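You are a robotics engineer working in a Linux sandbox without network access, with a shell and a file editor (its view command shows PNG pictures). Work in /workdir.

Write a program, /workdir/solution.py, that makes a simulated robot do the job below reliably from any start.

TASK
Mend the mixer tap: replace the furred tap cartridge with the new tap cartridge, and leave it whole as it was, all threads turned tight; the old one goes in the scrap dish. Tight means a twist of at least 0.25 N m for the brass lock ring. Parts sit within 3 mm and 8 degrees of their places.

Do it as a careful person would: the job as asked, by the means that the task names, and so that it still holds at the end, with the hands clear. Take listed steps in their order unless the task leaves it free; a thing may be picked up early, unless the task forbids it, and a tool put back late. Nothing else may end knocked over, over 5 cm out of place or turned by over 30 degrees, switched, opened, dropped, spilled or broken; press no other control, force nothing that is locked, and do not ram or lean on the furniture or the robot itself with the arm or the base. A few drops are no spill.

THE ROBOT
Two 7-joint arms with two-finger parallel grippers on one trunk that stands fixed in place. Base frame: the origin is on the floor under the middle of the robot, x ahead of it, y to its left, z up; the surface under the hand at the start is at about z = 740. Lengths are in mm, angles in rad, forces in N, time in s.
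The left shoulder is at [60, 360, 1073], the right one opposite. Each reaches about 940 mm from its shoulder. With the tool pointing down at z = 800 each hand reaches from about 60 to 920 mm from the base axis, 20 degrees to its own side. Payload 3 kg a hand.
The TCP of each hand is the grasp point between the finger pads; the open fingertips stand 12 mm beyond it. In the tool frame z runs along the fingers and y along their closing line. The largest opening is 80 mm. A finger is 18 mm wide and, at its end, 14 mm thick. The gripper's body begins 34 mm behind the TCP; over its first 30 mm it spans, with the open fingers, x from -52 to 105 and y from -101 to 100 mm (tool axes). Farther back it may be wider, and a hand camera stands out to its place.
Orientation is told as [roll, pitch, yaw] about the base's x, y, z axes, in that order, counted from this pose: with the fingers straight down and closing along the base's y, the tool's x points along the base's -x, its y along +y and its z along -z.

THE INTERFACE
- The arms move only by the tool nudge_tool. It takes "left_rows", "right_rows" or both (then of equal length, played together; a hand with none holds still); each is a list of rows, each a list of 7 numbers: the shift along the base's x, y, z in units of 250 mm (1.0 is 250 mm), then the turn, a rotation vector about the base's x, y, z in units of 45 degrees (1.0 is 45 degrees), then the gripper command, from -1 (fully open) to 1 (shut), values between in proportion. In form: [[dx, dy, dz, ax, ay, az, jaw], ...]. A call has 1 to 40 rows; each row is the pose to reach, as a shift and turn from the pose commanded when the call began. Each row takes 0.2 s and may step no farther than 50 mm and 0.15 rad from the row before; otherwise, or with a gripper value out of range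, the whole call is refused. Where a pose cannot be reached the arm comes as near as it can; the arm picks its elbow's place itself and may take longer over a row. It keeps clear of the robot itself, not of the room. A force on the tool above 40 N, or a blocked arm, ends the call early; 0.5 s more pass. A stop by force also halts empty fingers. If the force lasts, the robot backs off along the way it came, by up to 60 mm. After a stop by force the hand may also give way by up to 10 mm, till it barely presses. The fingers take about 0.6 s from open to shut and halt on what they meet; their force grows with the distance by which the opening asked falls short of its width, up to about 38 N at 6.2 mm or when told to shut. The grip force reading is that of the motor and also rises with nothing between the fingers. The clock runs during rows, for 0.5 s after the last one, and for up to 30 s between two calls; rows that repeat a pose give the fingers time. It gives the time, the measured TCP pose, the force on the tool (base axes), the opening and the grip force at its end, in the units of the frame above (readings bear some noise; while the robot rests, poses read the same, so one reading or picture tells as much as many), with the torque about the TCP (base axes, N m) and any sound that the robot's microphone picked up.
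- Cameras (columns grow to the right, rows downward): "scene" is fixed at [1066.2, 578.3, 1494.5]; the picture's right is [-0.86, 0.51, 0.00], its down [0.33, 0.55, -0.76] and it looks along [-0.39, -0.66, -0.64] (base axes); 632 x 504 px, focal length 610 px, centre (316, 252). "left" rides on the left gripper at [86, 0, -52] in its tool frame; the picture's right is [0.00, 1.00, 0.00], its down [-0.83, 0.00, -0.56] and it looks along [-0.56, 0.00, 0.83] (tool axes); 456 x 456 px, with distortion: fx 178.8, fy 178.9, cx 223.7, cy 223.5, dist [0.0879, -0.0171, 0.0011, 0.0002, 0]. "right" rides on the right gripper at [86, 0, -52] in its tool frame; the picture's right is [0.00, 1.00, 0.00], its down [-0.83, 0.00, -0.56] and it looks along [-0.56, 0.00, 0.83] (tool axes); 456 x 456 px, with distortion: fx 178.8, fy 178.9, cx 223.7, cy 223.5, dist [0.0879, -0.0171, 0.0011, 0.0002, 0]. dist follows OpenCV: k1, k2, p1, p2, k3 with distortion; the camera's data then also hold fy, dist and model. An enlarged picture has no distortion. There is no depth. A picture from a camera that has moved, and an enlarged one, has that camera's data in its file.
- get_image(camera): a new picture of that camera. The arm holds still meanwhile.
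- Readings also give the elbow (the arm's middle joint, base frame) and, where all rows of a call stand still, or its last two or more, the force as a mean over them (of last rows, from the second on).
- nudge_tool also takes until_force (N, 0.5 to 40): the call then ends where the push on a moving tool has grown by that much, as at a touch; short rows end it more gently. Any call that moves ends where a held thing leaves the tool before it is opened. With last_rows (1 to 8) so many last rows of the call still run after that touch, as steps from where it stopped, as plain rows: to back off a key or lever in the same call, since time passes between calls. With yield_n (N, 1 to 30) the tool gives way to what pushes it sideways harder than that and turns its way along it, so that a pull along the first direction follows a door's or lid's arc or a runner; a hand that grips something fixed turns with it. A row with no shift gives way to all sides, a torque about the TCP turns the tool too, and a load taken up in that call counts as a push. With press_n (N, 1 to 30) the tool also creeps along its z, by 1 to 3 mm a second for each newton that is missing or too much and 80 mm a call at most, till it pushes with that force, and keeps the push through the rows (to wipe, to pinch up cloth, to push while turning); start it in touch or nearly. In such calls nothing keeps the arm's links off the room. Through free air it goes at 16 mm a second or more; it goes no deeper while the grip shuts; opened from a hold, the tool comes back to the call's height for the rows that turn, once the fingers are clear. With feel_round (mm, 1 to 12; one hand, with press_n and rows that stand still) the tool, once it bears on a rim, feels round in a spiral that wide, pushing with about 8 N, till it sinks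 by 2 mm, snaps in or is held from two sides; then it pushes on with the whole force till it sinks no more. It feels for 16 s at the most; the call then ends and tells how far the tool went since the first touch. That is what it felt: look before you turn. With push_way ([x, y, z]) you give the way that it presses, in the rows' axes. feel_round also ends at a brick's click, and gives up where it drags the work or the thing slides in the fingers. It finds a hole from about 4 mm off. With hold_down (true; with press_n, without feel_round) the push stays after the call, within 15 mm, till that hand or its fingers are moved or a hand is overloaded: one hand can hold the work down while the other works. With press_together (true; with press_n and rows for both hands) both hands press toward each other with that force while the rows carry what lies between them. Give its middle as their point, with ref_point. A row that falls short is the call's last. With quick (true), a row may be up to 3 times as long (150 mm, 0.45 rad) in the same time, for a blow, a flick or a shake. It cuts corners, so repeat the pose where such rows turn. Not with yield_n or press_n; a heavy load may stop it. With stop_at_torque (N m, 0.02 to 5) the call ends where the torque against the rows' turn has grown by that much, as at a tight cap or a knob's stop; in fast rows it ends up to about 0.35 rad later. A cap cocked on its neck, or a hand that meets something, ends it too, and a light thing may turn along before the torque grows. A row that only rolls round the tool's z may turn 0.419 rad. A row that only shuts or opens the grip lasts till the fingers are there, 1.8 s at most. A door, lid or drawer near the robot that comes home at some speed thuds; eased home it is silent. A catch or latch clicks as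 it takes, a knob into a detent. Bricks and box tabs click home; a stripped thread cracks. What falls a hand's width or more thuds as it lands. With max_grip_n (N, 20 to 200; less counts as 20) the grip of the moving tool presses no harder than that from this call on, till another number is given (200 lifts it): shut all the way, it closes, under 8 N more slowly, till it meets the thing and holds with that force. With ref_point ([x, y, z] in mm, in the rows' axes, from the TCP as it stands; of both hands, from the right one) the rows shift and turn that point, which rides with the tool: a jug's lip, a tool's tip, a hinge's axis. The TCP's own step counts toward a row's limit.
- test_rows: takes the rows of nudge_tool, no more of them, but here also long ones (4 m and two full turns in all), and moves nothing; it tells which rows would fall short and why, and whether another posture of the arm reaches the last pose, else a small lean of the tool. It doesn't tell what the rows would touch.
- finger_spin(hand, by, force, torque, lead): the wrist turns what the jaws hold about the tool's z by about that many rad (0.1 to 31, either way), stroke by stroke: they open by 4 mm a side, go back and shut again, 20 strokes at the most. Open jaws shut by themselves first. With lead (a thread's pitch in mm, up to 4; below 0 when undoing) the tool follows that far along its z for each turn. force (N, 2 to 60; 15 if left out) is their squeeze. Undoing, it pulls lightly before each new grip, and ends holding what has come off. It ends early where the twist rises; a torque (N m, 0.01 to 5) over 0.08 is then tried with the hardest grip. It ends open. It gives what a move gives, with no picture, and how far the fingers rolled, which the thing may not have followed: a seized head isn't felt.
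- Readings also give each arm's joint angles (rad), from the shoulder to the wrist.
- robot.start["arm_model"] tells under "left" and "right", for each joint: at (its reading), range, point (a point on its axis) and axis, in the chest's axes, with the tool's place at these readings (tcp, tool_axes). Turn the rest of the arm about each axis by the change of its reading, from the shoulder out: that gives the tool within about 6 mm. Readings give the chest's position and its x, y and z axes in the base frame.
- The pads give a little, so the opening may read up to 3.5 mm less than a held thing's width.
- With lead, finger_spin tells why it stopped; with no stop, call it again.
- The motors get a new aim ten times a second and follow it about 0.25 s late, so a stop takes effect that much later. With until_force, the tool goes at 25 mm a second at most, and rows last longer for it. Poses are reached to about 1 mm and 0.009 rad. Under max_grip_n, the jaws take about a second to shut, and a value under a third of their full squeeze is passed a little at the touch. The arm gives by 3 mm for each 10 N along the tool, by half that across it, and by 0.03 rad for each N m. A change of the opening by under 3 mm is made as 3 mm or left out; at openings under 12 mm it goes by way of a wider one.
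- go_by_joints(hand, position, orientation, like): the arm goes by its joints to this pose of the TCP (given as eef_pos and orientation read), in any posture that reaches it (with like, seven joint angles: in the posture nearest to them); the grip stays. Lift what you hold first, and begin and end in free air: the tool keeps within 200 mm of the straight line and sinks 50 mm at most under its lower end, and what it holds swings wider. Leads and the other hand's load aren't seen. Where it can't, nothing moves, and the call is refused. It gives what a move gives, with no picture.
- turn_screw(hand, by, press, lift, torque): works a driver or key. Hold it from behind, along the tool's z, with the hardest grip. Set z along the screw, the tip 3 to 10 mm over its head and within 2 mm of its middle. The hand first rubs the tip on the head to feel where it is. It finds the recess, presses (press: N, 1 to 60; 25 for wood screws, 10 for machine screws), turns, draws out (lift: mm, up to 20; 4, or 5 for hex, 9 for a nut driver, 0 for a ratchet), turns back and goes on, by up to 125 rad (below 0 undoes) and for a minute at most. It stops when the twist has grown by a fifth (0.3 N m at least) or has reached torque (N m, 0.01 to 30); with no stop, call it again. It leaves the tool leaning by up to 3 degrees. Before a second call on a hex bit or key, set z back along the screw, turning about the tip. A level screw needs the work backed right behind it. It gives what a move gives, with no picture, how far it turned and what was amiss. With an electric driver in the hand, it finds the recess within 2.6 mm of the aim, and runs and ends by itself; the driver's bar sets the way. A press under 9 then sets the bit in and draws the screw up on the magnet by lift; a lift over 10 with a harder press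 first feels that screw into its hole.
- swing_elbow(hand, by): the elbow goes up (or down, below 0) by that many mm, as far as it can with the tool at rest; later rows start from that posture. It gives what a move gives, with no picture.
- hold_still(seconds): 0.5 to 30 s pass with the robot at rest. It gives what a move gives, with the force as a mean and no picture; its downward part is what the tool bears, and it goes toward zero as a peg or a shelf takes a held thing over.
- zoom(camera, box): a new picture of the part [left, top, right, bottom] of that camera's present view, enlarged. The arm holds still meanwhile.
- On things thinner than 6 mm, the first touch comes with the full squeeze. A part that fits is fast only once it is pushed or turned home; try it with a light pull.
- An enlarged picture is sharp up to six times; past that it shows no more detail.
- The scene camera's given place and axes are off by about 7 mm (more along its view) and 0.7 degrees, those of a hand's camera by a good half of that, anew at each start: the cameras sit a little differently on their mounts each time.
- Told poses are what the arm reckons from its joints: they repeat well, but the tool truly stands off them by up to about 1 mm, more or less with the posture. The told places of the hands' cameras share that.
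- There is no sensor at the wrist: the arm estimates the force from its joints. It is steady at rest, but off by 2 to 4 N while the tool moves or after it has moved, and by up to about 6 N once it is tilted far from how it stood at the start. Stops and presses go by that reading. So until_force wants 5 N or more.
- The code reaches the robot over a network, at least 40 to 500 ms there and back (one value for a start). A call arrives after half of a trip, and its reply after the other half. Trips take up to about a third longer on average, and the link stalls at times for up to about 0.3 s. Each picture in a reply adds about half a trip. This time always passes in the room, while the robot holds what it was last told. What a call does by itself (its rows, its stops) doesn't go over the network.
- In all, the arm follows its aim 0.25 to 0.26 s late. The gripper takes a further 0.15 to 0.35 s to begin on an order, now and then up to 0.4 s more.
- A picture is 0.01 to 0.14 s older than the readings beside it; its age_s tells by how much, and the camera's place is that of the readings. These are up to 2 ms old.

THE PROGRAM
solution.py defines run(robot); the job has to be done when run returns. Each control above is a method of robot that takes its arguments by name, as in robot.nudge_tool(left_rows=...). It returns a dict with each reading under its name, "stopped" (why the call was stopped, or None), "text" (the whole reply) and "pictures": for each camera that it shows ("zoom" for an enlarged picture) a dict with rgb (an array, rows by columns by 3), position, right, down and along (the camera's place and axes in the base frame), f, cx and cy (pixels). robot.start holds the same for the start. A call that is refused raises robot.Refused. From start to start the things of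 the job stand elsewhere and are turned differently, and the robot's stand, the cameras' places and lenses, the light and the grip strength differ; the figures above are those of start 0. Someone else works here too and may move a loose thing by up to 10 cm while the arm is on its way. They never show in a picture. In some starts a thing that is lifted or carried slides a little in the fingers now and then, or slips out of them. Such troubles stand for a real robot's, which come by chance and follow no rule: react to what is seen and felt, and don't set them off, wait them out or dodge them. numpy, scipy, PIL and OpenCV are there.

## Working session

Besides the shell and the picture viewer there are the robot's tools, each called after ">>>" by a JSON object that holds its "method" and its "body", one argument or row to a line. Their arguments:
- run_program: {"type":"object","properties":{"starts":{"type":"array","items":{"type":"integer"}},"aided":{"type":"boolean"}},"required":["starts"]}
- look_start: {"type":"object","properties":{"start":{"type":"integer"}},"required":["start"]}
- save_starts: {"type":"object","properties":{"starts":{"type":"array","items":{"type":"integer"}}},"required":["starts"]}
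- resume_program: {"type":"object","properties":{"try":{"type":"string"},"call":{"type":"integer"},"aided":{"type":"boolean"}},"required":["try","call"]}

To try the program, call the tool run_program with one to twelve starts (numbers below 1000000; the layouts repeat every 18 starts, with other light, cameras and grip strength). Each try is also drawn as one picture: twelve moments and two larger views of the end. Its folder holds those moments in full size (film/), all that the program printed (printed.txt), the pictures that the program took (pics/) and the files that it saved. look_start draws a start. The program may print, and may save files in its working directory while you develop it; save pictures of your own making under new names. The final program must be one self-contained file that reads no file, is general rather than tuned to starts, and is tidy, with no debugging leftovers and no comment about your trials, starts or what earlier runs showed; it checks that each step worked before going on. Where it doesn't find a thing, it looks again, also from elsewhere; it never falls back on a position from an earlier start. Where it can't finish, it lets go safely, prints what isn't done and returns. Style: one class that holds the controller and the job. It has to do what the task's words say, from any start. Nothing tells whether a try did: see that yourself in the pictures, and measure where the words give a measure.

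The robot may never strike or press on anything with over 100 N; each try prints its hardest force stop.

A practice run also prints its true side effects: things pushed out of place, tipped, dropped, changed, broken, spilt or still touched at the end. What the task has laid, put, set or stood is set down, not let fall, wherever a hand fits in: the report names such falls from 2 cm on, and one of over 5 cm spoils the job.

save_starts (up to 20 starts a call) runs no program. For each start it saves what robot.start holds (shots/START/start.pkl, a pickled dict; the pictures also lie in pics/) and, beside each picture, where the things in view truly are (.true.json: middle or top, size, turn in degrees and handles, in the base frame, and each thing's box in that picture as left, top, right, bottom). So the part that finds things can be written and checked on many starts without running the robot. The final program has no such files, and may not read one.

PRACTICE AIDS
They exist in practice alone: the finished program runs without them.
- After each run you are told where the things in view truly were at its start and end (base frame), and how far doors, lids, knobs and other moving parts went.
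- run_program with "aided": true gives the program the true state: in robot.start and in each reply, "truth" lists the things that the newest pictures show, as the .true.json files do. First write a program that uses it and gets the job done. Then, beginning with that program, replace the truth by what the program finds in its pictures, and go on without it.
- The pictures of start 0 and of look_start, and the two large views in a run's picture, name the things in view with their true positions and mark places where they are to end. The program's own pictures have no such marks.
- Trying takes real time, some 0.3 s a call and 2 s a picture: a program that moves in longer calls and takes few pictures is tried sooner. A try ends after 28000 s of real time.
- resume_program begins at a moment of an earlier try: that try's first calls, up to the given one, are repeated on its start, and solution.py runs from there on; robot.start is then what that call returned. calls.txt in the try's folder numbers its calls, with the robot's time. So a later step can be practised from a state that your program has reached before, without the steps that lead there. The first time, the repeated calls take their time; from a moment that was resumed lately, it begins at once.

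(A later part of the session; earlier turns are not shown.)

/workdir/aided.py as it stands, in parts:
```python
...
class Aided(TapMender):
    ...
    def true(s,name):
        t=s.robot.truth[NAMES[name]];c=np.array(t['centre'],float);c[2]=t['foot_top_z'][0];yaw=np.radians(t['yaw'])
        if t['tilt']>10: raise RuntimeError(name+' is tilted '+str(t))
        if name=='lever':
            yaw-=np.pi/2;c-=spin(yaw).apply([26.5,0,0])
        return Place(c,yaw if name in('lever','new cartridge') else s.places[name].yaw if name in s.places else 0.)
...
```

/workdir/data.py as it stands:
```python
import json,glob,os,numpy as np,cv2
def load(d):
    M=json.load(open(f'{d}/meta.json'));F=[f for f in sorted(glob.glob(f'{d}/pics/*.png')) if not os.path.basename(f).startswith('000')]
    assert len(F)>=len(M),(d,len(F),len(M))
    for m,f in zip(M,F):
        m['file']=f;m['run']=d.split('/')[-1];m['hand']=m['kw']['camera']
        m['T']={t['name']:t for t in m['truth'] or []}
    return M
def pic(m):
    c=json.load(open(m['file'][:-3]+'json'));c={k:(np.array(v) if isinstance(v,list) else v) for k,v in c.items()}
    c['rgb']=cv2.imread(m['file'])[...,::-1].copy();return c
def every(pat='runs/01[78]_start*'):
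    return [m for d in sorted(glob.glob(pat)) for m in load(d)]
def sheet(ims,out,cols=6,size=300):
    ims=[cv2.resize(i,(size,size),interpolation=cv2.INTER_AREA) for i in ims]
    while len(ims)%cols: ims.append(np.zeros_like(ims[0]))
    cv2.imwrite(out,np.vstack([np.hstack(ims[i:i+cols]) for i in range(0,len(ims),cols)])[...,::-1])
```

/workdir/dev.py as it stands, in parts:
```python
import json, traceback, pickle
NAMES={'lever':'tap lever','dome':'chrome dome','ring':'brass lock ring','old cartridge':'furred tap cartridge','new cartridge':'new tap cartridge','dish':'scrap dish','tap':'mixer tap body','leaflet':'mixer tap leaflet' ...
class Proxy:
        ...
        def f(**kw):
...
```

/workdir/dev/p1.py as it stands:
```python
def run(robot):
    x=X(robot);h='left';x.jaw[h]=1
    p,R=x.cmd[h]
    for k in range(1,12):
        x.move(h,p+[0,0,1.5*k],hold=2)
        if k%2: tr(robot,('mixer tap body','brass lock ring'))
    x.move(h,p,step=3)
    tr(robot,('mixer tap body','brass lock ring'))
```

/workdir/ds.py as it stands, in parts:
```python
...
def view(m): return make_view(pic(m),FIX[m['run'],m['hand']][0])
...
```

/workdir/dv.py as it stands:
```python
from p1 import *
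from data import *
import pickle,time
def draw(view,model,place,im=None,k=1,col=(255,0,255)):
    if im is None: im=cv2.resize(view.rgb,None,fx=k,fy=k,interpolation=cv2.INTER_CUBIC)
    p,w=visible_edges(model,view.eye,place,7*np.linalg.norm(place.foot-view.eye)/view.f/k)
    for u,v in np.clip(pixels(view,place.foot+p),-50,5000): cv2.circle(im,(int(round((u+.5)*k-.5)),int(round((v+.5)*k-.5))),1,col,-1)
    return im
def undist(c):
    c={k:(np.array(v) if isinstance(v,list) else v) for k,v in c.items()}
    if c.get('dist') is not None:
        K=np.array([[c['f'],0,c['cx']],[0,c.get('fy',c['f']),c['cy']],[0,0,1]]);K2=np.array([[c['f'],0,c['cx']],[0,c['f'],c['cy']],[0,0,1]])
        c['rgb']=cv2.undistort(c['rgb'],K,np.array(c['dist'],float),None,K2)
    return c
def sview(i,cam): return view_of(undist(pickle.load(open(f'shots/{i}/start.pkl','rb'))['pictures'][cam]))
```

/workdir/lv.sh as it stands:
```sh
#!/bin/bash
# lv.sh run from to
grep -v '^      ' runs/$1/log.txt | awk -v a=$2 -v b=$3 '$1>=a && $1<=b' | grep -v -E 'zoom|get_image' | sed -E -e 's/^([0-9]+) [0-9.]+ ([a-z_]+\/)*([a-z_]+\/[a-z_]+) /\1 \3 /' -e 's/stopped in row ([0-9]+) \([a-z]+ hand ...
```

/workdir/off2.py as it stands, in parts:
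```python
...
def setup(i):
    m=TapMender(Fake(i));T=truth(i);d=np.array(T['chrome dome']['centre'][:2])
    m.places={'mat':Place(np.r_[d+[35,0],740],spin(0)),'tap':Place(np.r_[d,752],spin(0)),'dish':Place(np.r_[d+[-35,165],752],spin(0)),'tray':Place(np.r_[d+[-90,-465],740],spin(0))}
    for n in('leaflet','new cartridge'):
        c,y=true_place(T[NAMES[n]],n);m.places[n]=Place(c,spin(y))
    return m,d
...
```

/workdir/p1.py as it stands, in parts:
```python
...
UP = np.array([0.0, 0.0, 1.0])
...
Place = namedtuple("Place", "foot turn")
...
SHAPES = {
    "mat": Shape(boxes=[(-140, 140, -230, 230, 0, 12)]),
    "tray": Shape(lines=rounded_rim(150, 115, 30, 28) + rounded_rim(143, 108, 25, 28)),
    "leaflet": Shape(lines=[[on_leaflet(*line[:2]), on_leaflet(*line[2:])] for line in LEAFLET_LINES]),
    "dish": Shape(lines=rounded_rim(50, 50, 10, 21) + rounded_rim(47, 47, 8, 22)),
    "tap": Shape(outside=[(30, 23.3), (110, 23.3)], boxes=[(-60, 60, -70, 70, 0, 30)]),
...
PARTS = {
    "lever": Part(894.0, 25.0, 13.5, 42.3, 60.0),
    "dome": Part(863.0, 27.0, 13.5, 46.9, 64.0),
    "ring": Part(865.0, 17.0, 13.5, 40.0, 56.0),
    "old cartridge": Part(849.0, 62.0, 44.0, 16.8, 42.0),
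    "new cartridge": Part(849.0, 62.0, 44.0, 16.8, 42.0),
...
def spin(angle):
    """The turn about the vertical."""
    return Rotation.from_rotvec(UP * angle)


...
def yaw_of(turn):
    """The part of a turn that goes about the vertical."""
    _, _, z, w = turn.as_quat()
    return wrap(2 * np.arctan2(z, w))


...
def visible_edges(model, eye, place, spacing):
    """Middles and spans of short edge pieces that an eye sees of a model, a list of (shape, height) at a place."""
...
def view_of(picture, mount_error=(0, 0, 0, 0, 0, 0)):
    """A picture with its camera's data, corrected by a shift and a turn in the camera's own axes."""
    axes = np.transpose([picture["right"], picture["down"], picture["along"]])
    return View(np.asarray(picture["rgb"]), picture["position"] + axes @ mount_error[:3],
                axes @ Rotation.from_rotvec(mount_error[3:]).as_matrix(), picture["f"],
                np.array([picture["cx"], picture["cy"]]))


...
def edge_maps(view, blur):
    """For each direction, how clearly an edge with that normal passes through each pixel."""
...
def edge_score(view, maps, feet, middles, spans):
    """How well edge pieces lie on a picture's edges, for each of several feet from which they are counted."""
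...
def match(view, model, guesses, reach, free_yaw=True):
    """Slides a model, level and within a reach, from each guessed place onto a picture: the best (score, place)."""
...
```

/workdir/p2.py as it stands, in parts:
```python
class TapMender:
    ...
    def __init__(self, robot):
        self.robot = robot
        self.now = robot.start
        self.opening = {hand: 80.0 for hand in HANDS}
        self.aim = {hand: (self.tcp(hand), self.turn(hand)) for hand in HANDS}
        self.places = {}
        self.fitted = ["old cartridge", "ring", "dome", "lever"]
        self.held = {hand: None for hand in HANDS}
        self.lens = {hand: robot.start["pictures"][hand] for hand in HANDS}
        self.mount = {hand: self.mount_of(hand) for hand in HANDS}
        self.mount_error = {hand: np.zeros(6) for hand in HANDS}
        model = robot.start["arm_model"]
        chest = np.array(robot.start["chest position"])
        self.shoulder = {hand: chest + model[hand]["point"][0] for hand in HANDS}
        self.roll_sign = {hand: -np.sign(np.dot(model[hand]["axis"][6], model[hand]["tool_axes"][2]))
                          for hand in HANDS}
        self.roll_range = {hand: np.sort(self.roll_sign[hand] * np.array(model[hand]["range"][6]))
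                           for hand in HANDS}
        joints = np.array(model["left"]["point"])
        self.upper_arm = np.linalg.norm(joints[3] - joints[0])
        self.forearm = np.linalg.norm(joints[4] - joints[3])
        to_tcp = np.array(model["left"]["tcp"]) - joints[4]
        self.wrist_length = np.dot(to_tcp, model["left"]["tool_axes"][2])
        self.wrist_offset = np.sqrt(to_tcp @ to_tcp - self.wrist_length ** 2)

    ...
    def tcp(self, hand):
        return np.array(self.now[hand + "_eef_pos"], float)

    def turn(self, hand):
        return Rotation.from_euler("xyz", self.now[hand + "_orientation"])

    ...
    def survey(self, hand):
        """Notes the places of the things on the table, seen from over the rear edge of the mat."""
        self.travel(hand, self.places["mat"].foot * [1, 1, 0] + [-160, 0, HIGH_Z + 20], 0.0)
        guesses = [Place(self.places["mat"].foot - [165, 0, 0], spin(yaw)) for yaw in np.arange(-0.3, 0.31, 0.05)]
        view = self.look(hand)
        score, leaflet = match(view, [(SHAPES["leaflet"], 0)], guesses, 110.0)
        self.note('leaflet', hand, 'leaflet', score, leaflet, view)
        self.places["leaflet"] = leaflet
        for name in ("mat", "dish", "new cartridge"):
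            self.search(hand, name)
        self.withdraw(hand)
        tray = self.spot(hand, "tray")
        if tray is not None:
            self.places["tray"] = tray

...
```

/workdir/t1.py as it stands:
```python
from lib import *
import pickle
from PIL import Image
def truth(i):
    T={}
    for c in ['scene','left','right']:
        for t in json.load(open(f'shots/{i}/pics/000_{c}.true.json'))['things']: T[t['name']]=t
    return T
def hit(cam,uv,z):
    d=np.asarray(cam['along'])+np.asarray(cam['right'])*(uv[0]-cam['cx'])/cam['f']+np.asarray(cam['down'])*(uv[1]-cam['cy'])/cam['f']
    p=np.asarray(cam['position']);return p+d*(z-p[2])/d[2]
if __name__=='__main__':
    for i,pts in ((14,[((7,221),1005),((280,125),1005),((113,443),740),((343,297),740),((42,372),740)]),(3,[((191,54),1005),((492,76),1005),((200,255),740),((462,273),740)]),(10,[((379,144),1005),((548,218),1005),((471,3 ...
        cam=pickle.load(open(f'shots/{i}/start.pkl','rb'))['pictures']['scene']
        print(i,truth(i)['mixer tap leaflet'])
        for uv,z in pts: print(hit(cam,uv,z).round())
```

```bash
cd /workdir && cat > t7.py <<'E'
from dv import *
import sys
ims=[]
for d in sorted(glob.glob(sys.argv[1])):
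    for m in load(d):
        if m['tag'] and m['tag'].startswith(sys.argv[2]):
            im=pic(m)['rgb'];cv2.putText(im,f"{m['run']} {m['n']} {m['tag']}",(5,20),0,0.6,(255,255,0),2);ims.append(im)
sheet(ims,'tmp/a.png',cols=int(sys.argv[3]) if len(sys.argv)>3 else 8,size=int(sys.argv[4]) if len(sys.argv)>4 else 220)
E
python3 t7.py 'runs/021_start*' hand 8 220
```

```text
(no output)
```

View /workdir/tmp/a.png

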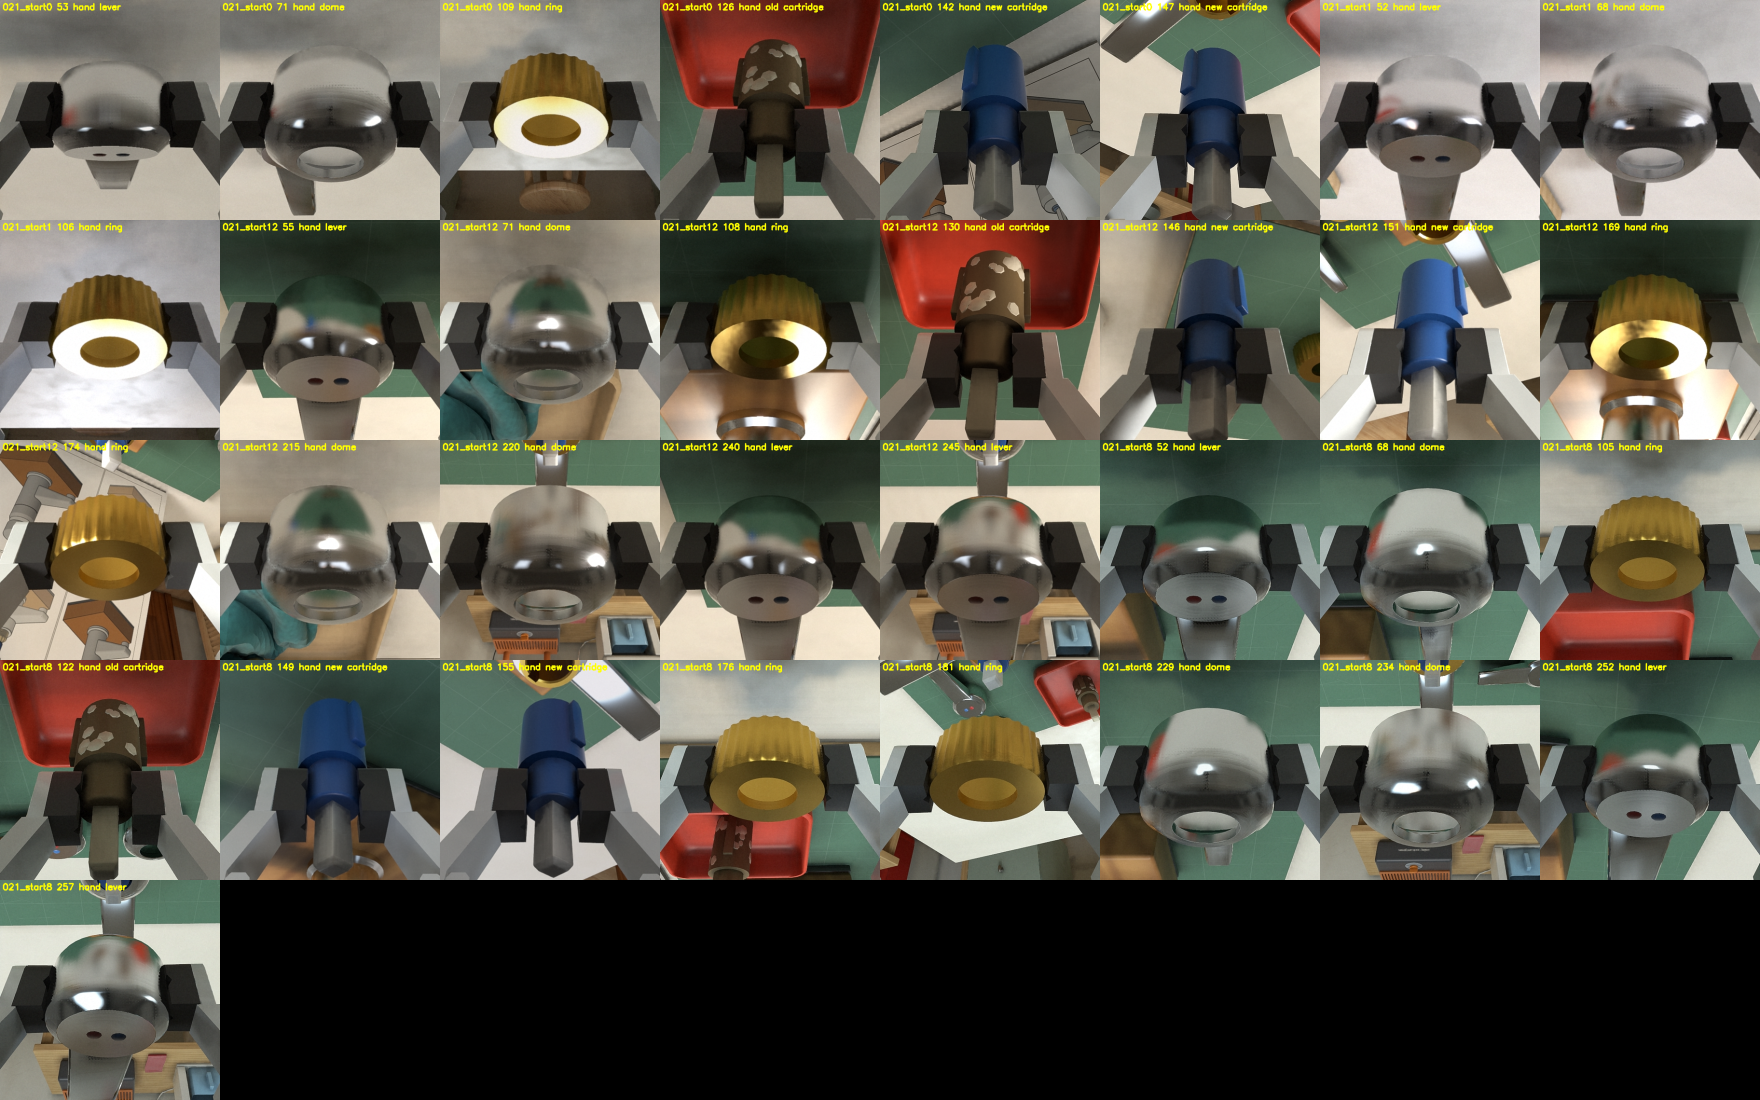

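```bash
cd /workdir && cat > t8.py <<'E'
from dv import *
import sys
ims=[]
for d in sorted(glob.glob(sys.argv[1])):
    for m in load(d):
        if m['tag'] and any(m['tag'].startswith(t) for t in sys.argv[2].split(',')):
            v=view_of(pic(m),np.array(m['fix']));name=m['tag'].split(' ',1)[1];pl=Place(np.array(m['place'][0]),Rotation.from_rotvec(m['place'][1]))
            im=draw(v,[(SHAPES[name],0)],pl,k=1.4);cv2.putText(im,f"{m['run']} {m['n']} {m['score']:.2f}",(5,20),0,0.6,(255,255,0),2);ims.append(im)
sheet(ims,'tmp/a.png',cols=int(sys.argv[3]) if len(sys.argv)>3 else 8,size=int(sys.argv[4]) if len(sys.argv)>4 else 220)
E
python3 t8.py 'runs/021_start*' 'leaflet,recognise lever' 3 600; grep -E "NOTE.*lever" runs/021_start8/log.txt | cut -c1-200;  ./lv.sh 021_start8 182 271 200 | grep -v "go/move" | sed -n '1,12p;36,200p' | cut -c1-200
```

```text
52 NOTE hand lever 0.27 x 1.5 z -0.4 tilt 0.1 true [-0.4 -0.1  0.8] tilt 0
247 NOTE recognise lever 0.29 [727.1  60.  752. ] yaw -81.3 up 1.0 err [0.1 0.5] 8.7
252 NOTE hand lever 0.27 x 2.4 z -1.9 tilt -0.3 true [ 1.  -0.5 -0.9] tilt 0
257 NOTE hand lever 0.17 x 1.7 z -1.4 tilt -0.5 true [-0.1  0.  -1.1] tilt 0
269 NOTE height lever 0.21 lift 0.0 none 0.10 20 21 17 13 9 8 8 8 8 9 9 9 8 9 9 7 7 6 6 6 6 true 0.0
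182 bring/move l 1 [-0.6,-0.6,-34.5] -0.0  -> [623.0,-59.8,930.4] [-0.005,0.0,1.087] F [-0.9,0.3,1.3] Tz 0.05 w 40.5 g 34.0 el 1275.0 
183 seat/lower l 18 [-0.0,-0.0,-51.5] 0.0 {'until_force': 6.0} -> [622.6,-59.9,887.4] [-0.002,-0.002,1.089] F [-1.1,1.6,1.6] Tz 0.23 w 40.5 g 34.1 el 1258.9 ["STOP17 touch
184 seat/lower l 3 [-0.0,-0.0,-8.4] 0.0 {'until_force': 6.0} -> [622.2,-59.8,886.9] [-0.002,-0.002,1.089] F [-1.8,1.0,1.2] Tz 0.2 w 40.5 g 34.2 el 1258.9 ["STOP3 touch
185 screw_ring_on/roll l 20 [-0.0,-0.0,-1.1] -4.8 {'stop_at_torque': 0.35} -> [622.7,-59.9,886.0] [0.0,-0.002,2.576] F [1.8,1.4,-1.8] Tz 0.05 w 40.5 g 34.6 el 1259.0 
186 screw_ring_on/jaws l 1 [0.0,0.0,0.0] 0.0  -> [622.7,-60.3,886.4] [0.002,0.0,2.569] F [0.3,0.9,-0.9] Tz 0.02 w 54.5 g 0.0 el 1259.0 
187 298.2 screw_ring_on l 3 [0.0,0.0,0.0] 0.0  -> [622.7,-60.2,886.3] [0.002,0.0,2.569] F [0.3,0.9,-0.8] Tz 0.0 w 54.5 g 0.0 el 1259.0 
188 screw_ring_on/roll l 13 [0.0,0.0,0.0] 4.8  -> [622.2,-60.0,886.6] [0.002,-0.004,1.091] F [0.2,2.7,0.3] Tz -0.01 w 54.5 g 0.1 el 1258.9 
189 screw_ring_on/move l 1 [0.0,0.0,-3.9] -0.0  -> [621.9,-60.1,882.0] [0.002,-0.004,1.082] F [0.7,2.2,0.4] Tz 0.0 w 54.5 g 0.1 el 1257.0 
190 grip/jaws l 1 [0.0,0.0,0.0] 0.0  -> [622.3,-60.2,882.1] [0.003,-0.004,1.084] F [0.7,1.9,0.4] Tz 0.02 w 40.3 g 34.4 el 1257.0 
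191 screw_ring_on/roll l 20 [-0.0,-0.0,-1.1] -4.8 {'stop_at_torque': 0.35} -> [623.3,-59.9,881.1] [0.002,0.0,2.562] F [1.2,0.3,0.0] Tz 0.16 w 40.3 g 34.1 el 1257.1 
192 screw_ring_on/jaws l 1 [0.0,0.0,0.0] 0.0  -> [622.1,-60.0,881.0] [0.004,0.0,2.569] F [-1.5,-0.2,-0.3] Tz 0.15 w 54.3 g 0.1 el 1258.1 
193 312.9 screw_ring_on l 3 [0.0,0.0,0.0] 0.0  -> [622.2,-59.9,881.0] [0.004,0.0,2.571] F [-1.5,-0.2,-0.2] Tz 0.14 w 54.3 g 0.1 el 1258.1 
220 NOTE block tap 0.39 [623.8 -60.1 752. ] yaw -0.1 up 1.0 err [ 1.2 -0.1] -0.1
221 NOTE height ring 0.27 lift 0.0 none 0.14 24 27 24 18 17 17 17 16 15 15 15 14 14 16 15 13 11 11 10 10 10 true 0.0
224 NOTE recognise dome 0.26 [725.7 131.3 752. ] yaw 0.0 up 1.0 err [-0.3 -0.7] 0.0
225 close_in/move l 1 [0.3,-0.6,-36.5] 0.0  -> [725.5,131.2,787.4] [-0.005,0.0,-1.572] F [-1.2,2.1,0.1] Tz 0.14 w 63.7 g 0.0 el 1217.0 
226 close_in/lower l 8 [-0.0,-0.0,-22.0] 0.0 {'until_force': 6.0} -> [725.7,131.2,765.6] [-0.005,0.0,-1.572] F [-0.2,2.5,1.1] Tz 0.24 w 63.7 g 0.0 el 1204.0 
227 grip/jaws l 1 [0.0,0.0,0.0] 0.0  -> [725.6,131.2,765.4] [-0.005,0.0,-1.572] F [-0.3,2.5,0.9] Tz 0.25 w 47.0 g 34.1 el 1204.0 
228 fetch/rise l 3 [0.0,0.0,40.0] 0.0  -> [725.2,130.9,805.5] [-0.005,0.0,-1.572] F [0.4,2.0,-1.3] Tz 0.18 w 47.0 g 34.4 el 1228.0 
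229 NOTE hand dome 0.21 x -1.0 z 0.4 tilt -1.1 true [-1.1 -0.2 -0. ] tilt 0
232 NOTE block tap 0.39 [623.7 -60.3 752. ] yaw -0.3 up 1.0 err [ 1.1 -0.3] -0.3
233 NOTE top tap 0.32 [622.6 -60.2 752. ] yaw -0.3 up 1.0 err [-0.  -0.2] -0.3
234 NOTE hand dome 0.14 x -2.7 z 1.1 tilt -1.1 true [-1.1 -0.7  0.4] tilt 0
235 bring/move l 1 [-1.2,-0.1,-34.5] -0.0  -> [622.7,-60.3,930.4] [-0.001,-0.002,-0.002] F [-0.6,1.0,0.3] Tz 0.02 w 47.0 g 34.0 el 1282.9 
236 seat/lower l 19 [-0.0,-0.0,-57.0] 0.0 {'until_force': 6.0} -> [623.1,-60.0,877.1] [-0.001,0.0,-0.002] F [-1.2,2.1,2.2] Tz 0.09 w 47.0 g 34.3 el 1262.9 ["STOP19 touch
237 let_go/jaws l 1 [0.0,0.0,0.0] 0.0  -> [623.1,-59.9,877.0] [-0.001,0.0,-0.002] F [-1.3,2.1,1.4] Tz 0.08 w 64.0 g 0.1 el 1262.9 
238 press_on/rise l 2 [0.0,0.0,40.0] 0.0  -> [622.6,-59.7,917.0] [-0.001,0.0,-0.002] F [-1.7,2.1,0.4] Tz 0.13 w 64.0 g 0.1 el 1279.0 
240 press_on/press_home l 12 [-0.0,-0.0,-45.0] 0.0 {'until_force': 32.0} -> [623.7,-59.9,902.2] [-0.001,-0.002,-0.002] F [0.5,2.5,2.2] Tz 0.17 w 22.8 g 0.5 el 1273.1 ['heard: snap',"STOP10 touch
241 press_home/rise l 2 [0.0,0.0,45.0] 0.0  -> [622.1,-60.2,945.6] [-0.001,0.0,-0.002] F [-1.1,2.4,-0.3] Tz 0.04 w 22.8 g 0.0 el 1289.0 
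243 NOTE block tap 0.41 [624.  -60.5 752. ] yaw -0.2 up 1.0 err [ 1.4 -0.5] -0.2
244 NOTE height dome 0.24 lift 1.5 none 0.13 19 22 24 19 20 17 16 16 15 15 13 13 13 12 11 9 10 11 9 9 9 true 0.0
247 NOTE recognise lever 0.29 [727.1  60.  752. ] yaw -81.3 up 1.0 err [0.1 0.5] 8.7
248 close_in/move l 2 [0.3,-0.0,-34.5] 0.15  -> [727.3,60.2,788.9] [-0.005,-0.004,-1.417] F [0.1,2.5,0.4] Tz 0.25 w 59.8 g 0.1 el 1192.1 
249 close_in/lower l 8 [-0.0,-0.0,-22.0] 0.0 {'until_force': 6.0} -> [727.3,60.4,766.2] [-0.005,-0.004,-1.419] F [-0.3,3.0,0.1] Tz 0.11 w 59.8 g 0.0 el 1177.8 
250 grip/jaws l 1 [0.0,0.0,0.0] 0.0  -> [727.3,60.5,766.2] [-0.005,-0.004,-1.419] F [-0.1,3.1,0.0] Tz 0.11 w 41.7 g 34.2 el 1177.8 
251 fetch/rise l 3 [0.0,0.0,40.0] 0.0  -> [727.3,60.6,806.4] [-0.007,-0.003,-1.419] F [-0.5,1.0,-1.2] Tz 0.01 w 41.7 g 34.2 el 1202.1 
252 NOTE hand lever 0.27 x 2.4 z -1.9 tilt -0.3 true [ 1.  -0.5 -0.9] tilt 0
255 NOTE block tap 0.40 [623.8 -60.7 752. ] yaw -0.2 up 1.0 err [ 1.2 -0.7] -0.2
256 NOTE top tap 0.25 [623.2 -60.3 752. ] yaw -0.2 up 1.0 err [ 0.6 -0.3] -0.2
257 NOTE hand lever 0.17 x 1.7 z -1.4 tilt -0.5 true [-0.1  0.  -1.1] tilt 0
258 bring/move l 1 [-0.8,0.2,-34.5] 0.0  -> [623.4,-59.6,930.6] [-0.005,-0.001,-0.009] F [-0.6,1.7,-1.6] Tz 0.02 w 41.7 g 34.2 el 1284.0 
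259 seat/lower l 9 [-0.0,-0.0,-26.0] 0.0 {'until_force': 6.0} -> [622.9,-59.5,923.2] [-0.005,-0.001,-0.009] F [-0.9,2.3,-1.1] Tz 0.13 w 41.7 g 33.6 el 1282.0 ["STOP5 touch
260 seat/lower l 7 [-0.0,-0.0,-18.7] 0.0 {'until_force': 6.0} -> [623.0,-59.5,923.2] [-0.005,-0.001,-0.009] F [-0.6,2.6,-1.0] Tz 0.16 w 41.7 g 33.9 el 1282.0 ["STOP2 touch
261 press_on/seat l 3 [0.0,0.0,0.0] 0.0 {'press_n': 10.0,'feel_round': 3.0} -> [622.0,-60.0,909.8] [-0.01,-0.009,0.005] F [-0.5,2.2,-1.0] Tz 0.08 w 41.7 g 34.5 el 1277.8 ['the left tool went since the
262 let_go/jaws l 1 [0.0,0.0,0.0] 0.0  -> [622.0,-59.9,909.7] [-0.01,-0.009,0.005] F [-0.5,2.5,-2.5] Tz 0.08 w 59.6 g 0.0 el 1277.8 
263 press_on/rise l 2 [0.0,0.0,40.0] 0.0  -> [622.4,-59.7,949.8] [-0.01,-0.009,0.005] F [-0.7,1.5,-0.6] Tz 0.15 w 59.6 g 0.1 el 1291.1 
265 press_on/press_home l 12 [-0.0,-0.0,-45.0] 0.0 {'until_force': 32.0} -> [623.6,-60.5,930.9] [0.0,0.0,0.005] F [0.9,1.6,-1.2] Tz 0.02 w 0.0 g 26.8 el 1283.1 ["STOP10 touch
266 press_home/rise l 2 [0.0,0.0,45.0] 0.0  -> [623.5,-60.4,976.2] [-0.002,-0.002,0.005] F [0.6,1.9,-0.6] Tz 0.06 w 0.0 g 26.4 el 1295.9 ['heard: snap']
268 NOTE block tap 0.43 [624.  -60.7 752. ] yaw -0.3 up 1.0 err [ 1.4 -0.7] -0.3
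269 NOTE height lever 0.21 lift 0.0 none 0.10 20 21 17 13 9 8 8 8 8 9 9 9 8 9 9 7 7 6 6 6 6 true 0.0
```

View /workdir/tmp/a.png

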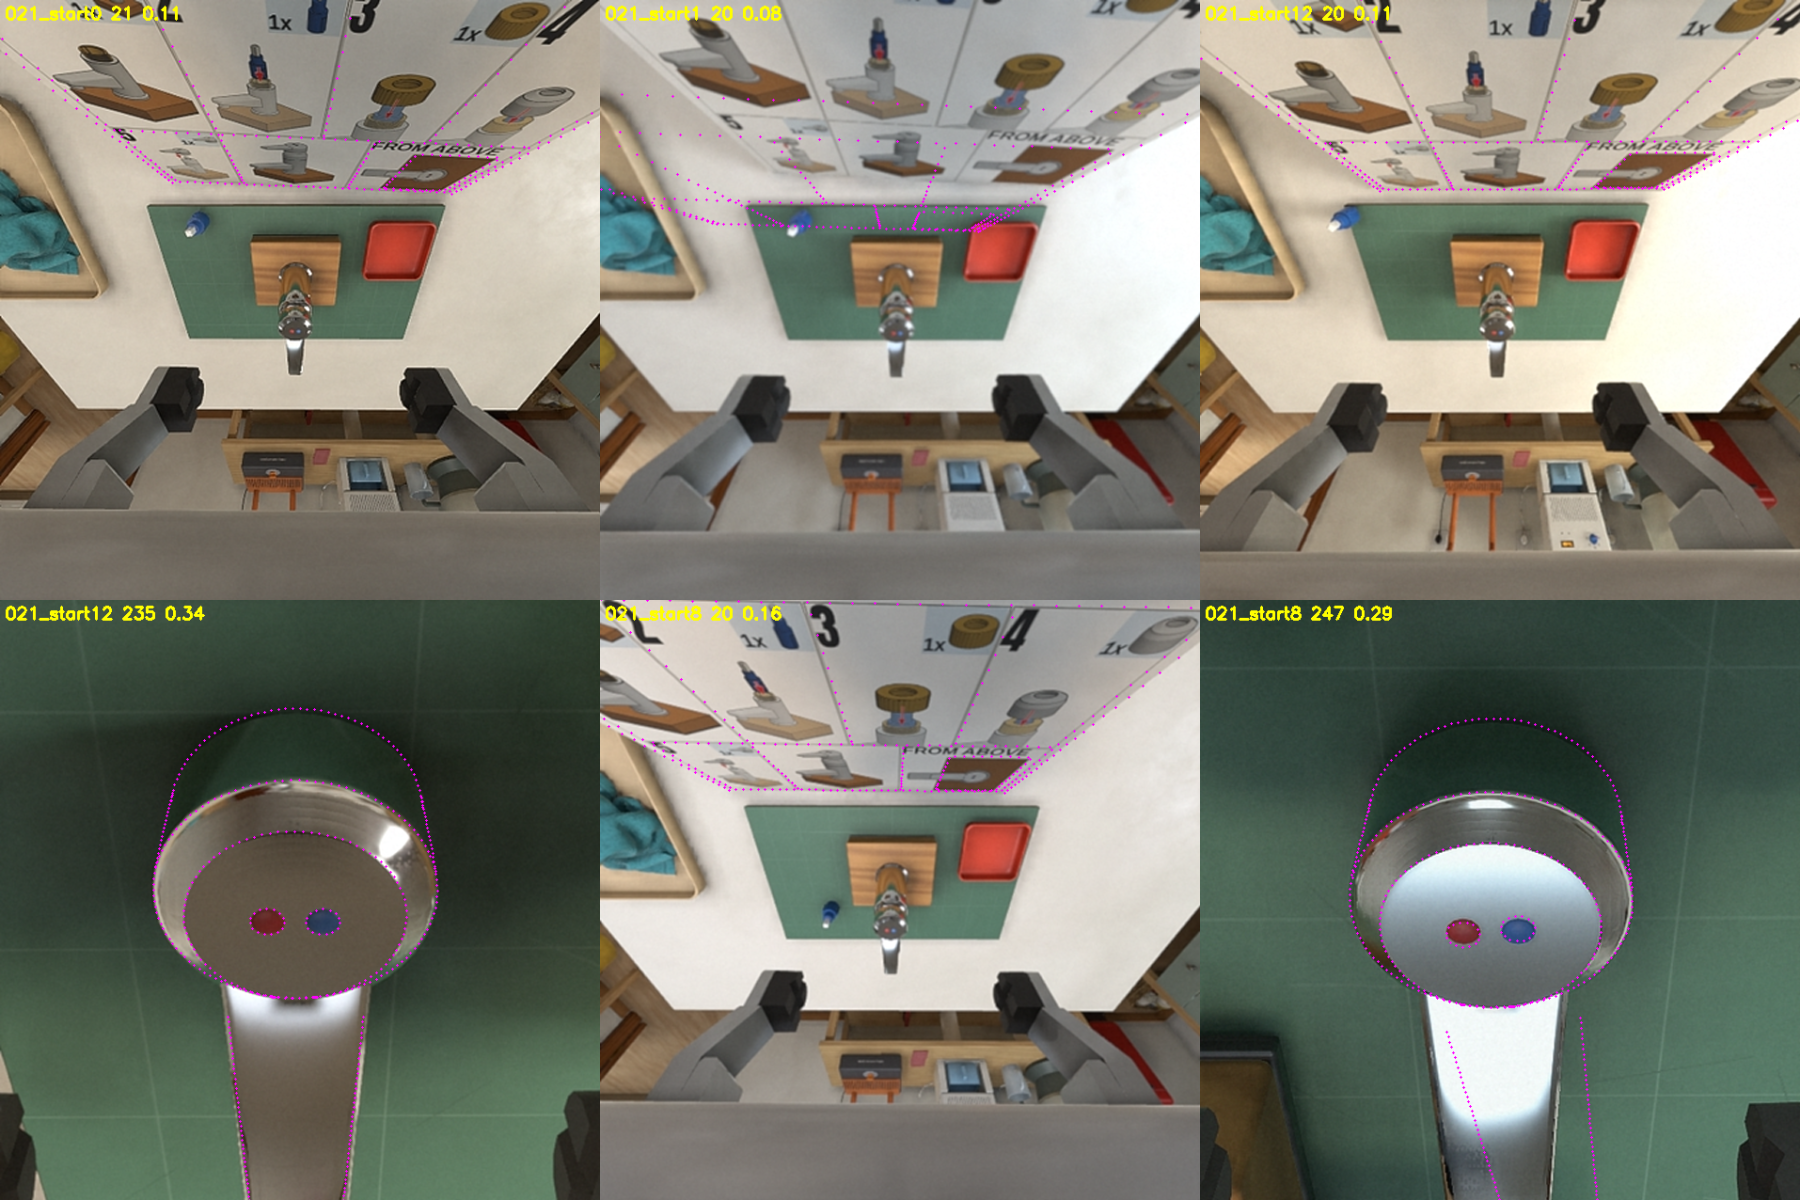

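```bash
cd /workdir && cat > t9.py <<'E'
from dv import *
import sys
NAMES={'lever':'tap lever','dome':'chrome dome','ring':'brass lock ring','old cartridge':'furred tap cartridge','new cartridge':'new tap cartridge','leaflet':'mixer tap leaflet'}
def in_hand(view,name,tcp,turn,yaw):
    hold=PARTS[name].hold;maps=edge_maps(view,2.0)
    shifts=np.array(list(product(np.arange(-1.5,1.6,.5),(-1,-.5,0,.5,1),np.arange(-14,4,0.5))))
    fits=[]
    for tilt in np.arange(-0.6,0.61,0.05):
        att=turn*Rotation.from_euler('y',tilt)*spin(yaw);pl=Place(tcp-att.apply(UP*hold),att)
        sc=edge_score(view,maps,pl.foot+turn.apply(shifts),*visible_edges([(SHAPES[name],0)],view.eye,pl,1.5))
        fits.append((sc.max(),tilt,shifts[sc.argmax()]))
    return max(fits,key=lambda f:f[0])
for d in sorted(glob.glob('runs/021_start*')):
    for m in load(d):
        if not m['tag']: continue
        v=view_of(pic(m),np.array(m['fix']));kind,name=m['tag'].split(' ',1);h=m['hand']
        if kind=='hand':
            turn=Rotation.from_euler('xyz',m['now'][h+'_orientation']);tcp=np.array(m['now'][h+'_eef_pos']);t=m['T'].get(NAMES[name])
            yaw=np.radians(t['yaw']-90)-yaw_of(turn) if name not in('dome','ring') else 0
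            t0=time.time();s,tilt,sh=in_hand(v,name,tcp,turn,yaw)
            print(m['run'][4:],m['n'],name,f'{s:.2f}',round(np.degrees(tilt)),sh,'| true tilt',t['tilt'],'hand tilt',round(np.degrees(np.arccos(turn.apply(UP)[2]))),'dz',round(t['centre'][2]-t['size'][2]/2+PARTS[name].hold-tcp[2],1),f'{time.time()-t0:.1f}s')
        if kind=='leaflet':
            mat=[x for x in load(d) if x['tag']=='recognise mat'][-1]['place'][0]
            G=[Place(np.array(mat)+[-165,y,0],spin(yaw)) for y in range(-120,121,30) for yaw in np.arange(-.15,.16,.05)]
            t0=time.time();s,pl=match(v,[(SHAPES['leaflet'],0)],G,20.);t=m['T'][NAMES[name]]
            print('LEAFLET',round(s,2),pl.foot.round(),np.array(t['centre'][:2])+spin(np.radians(t['yaw']-90)).apply([96.5,0,0])[:2].round(),f'{time.time()-t0:.1f}s')
E
python3 t9.py
```

```text
LEAFLET 0.11 [647.  64. 740.] [644.  61.] 0.9s
start0 53 lever 0.17 17 [ 1.5  0.5 -4. ] | true tilt 17 hand tilt 0 dz -11.5 1.4s
start0 71 dome 0.16 0 [-1.   0.5 -1.5] | true tilt 0 hand tilt 0 dz -1.0 1.0s
start0 109 ring 0.29 0 [ 1.   0.  -0.5] | true tilt 0 hand tilt 0 dz 0.8 1.1s
start0 126 old cartridge 0.18 0 [ 1.   0.5 -1.5] | true tilt 0 hand tilt 0 dz 0.1 1.5s
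start0 142 new cartridge 0.15 0 [ 1.5 -1.   0. ] | true tilt 1 hand tilt 0 dz 0.5 1.4s
start0 147 new cartridge 0.16 0 [1.5 0.  0.5] | true tilt 8 hand tilt 8 dz 0.4 1.5s
LEAFLET 0.1 [636.  70. 740.] [635.  72.] 0.9s
start1 52 lever 0.18 3 [ 0.5 -0.5 -1.5] | true tilt 3 hand tilt 0 dz -1.4 1.6s
start1 68 dome 0.15 0 [-1.   0.  -1.5] | true tilt 0 hand tilt 0 dz -1.9 1.1s
start1 106 ring 0.27 0 [-0.5  0.5 -1. ] | true tilt 0 hand tilt 0 dz -1.0 1.1s
LEAFLET 0.11 [654. -21. 740.] [650. -25.] 0.8s
start12 55 lever 0.17 0 [0.  0.  0.5] | true tilt 0 hand tilt 0 dz 1.1 1.4s
start12 71 dome 0.13 11 [ 1.5 -0.5  0. ] | true tilt 0 hand tilt 0 dz -0.7 1.0s
start12 108 ring 0.24 0 [0.  0.5 0. ] | true tilt 0 hand tilt 0 dz 0.1 1.1s
start12 130 old cartridge 0.13 9 [ 1.5 -1.  -1.5] | true tilt 8 hand tilt 0 dz -0.1 1.5s
start12 146 new cartridge 0.18 0 [ 1.   0.  -0.5] | true tilt 0 hand tilt 0 dz 0.0 1.4s
start12 151 new cartridge 0.20 0 [0.  0.  0.5] | true tilt 0 hand tilt 0 dz 0.5 1.5s
start12 169 ring 0.26 0 [-0.5  0.   0.5] | true tilt 0 hand tilt 0 dz 0.1 1.0s
start12 174 ring 0.24 0 [-0.5 -1.   0. ] | true tilt 0 hand tilt 0 dz 0.3 1.1s
start12 215 dome 0.14 0 [-1.5 -0.5  0. ] | true tilt 0 hand tilt 0 dz -0.3 1.0s
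start12 220 dome 0.18 0 [-1.5  0.   0. ] | true tilt 0 hand tilt 0 dz -0.5 1.0s
start12 240 lever 0.18 0 [1. 0. 0.] | true tilt 0 hand tilt 0 dz 0.0 1.4s
start12 245 lever 0.17 0 [ 1.   0.5 -0.5] | true tilt 0 hand tilt 0 dz 0.3 1.4s
LEAFLET 0.16 [500. -98. 740.] [ 498. -101.] 0.8s
start8 52 lever 0.19 0 [ 1.5  0.  -0.5] | true tilt 0 hand tilt 0 dz 0.8 1.4s
start8 68 dome 0.19 0 [0. 0. 0.] | true tilt 0 hand tilt 0 dz -0.6 1.0s
start8 105 ring 0.24 0 [0.5 0.  0. ] | true tilt 0 hand tilt 0 dz 0.3 1.0s
start8 122 old cartridge 0.19 0 [ 1.  -0.5 -1. ] | true tilt 0 hand tilt 0 dz -1.0 1.5s
start8 149 new cartridge 0.19 0 [0.5 0.5 0. ] | true tilt 0 hand tilt 0 dz 0.6 1.5s
start8 155 new cartridge 0.23 0 [ 1. -1.  0.] | true tilt 0 hand tilt 0 dz 0.0 1.5s
start8 176 ring 0.22 0 [0.5 0.  0.5] | true tilt 0 hand tilt 0 dz 1.1 1.0s
start8 181 ring 0.23 0 [0.  0.  0.5] | true tilt 0 hand tilt 0 dz 0.6 1.1s
start8 229 dome 0.18 0 [-1.5  0.5  1. ] | true tilt 0 hand tilt 0 dz 0.5 1.0s
start8 234 dome 0.17 0 [-1.5 -1.   0.5] | true tilt 0 hand tilt 0 dz -0.1 1.0s
start8 252 lever 0.19 0 [ 1.5  0.  -1.5] | true tilt 0 hand tilt 0 dz -0.9 1.3s
start8 257 lever 0.17 0 [ 1.  -0.5 -1. ] | true tilt 0 hand tilt 0 dz -1.1 1.4s
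```

```bash
cd /workdir && cat off2.py | head -40; python3 - <<'E'
import json,glob
for i in (16,34,52,70):
    T={}
    for f in glob.glob(f'shots/{i}/pics/*.true.json'):
        t=json.load(open(f));t=t['things'] if isinstance(t,dict) else t
        T.update({x['name']:x for x in t})
    print(i,[(k[:14],v.get('centre'),v.get('yaw'),v.get('tilt')) for k,v in T.items() if k in('new tap cartridge','mixer tap leaflet','chrome dome','ironing tray')])
E
```

```text
"offline planner harness"
import pickle,sys,time
exec(open('p1.py').read()+open('p2.py').read()+open('dev.py').read())
from t1 import truth
class Fake:
    def __init__(s,i): s.start=pickle.load(open(f'shots/{i}/start.pkl','rb'))
def setup(i):
    m=TapMender(Fake(i));T=truth(i);d=np.array(T['chrome dome']['centre'][:2])
    m.places={'mat':Place(np.r_[d+[35,0],740],spin(0)),'tap':Place(np.r_[d,752],spin(0)),'dish':Place(np.r_[d+[-35,165],752],spin(0)),'tray':Place(np.r_[d+[-90,-465],740],spin(0))}
    for n in('leaflet','new cartridge'):
        c,y=true_place(T[NAMES[n]],n);m.places[n]=Place(c,spin(y))
    return m,d
if __name__=='__main__':
  for i in range(18):
    m,d=setup(i);t=time.time();main='left' if m.slack('left',m.on_axis(932.))>=0 else 'right';out=[]
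    for n in('lever','dome','ring'):
        m.fitted.remove(n)
        try: p=m.places[n]=m.free_place(main,n);out.append((n,(p.foot-np.r_[d,0]).round().astype(int).tolist(),round(yaw_of(p.turn),1),round(m.forearm_clearance(main,p.foot+UP*13.5)),round(m.grip_yaw(main,n,p),1)))
        except RuntimeError as e: out.append(str(e))
    p=m.places['new cartridge']
    try: y=m.grip_yaw('right','new cartridge',p);out.append(('cart',round(y,2),round(wrap(y-yaw_of(p.turn),np.pi),2)))
    except RuntimeError as e: out.append(str(e))
    print(i,main[0],str(out).replace('np.float64',''),round(time.time()-t,1))
16 [('new tap cartri', [608.0, -194.0, 752.0], 166.0, 90), ('chrome dome', [674.0, 90.0, 877.0], 90.0, 0), ('mixer tap leaf', [442.0, 52.0, 873.0], 87.0, 0)]
34 [('new tap cartri', [608.0, -194.0, 752.0], 166.0, 90), ('chrome dome', [674.0, 90.0, 877.0], 90.0, 0), ('mixer tap leaf', [442.0, 52.0, 873.0], 87.0, 0)]
52 [('new tap cartri', [608.0, -194.0, 752.0], 166.0, 90), ('chrome dome', [674.0, 90.0, 877.0], 90.0, 0), ('mixer tap leaf', [442.0, 52.0, 873.0], 87.0, 0)]
70 [('new tap cartri', [608.0, -194.0, 752.0], 166.0, 90), ('chrome dome', [674.0, 90.0, 877.0], 90.0, 0), ('mixer tap leaf', [442.0, 52.0, 873.0], 87.0, 0)]
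```

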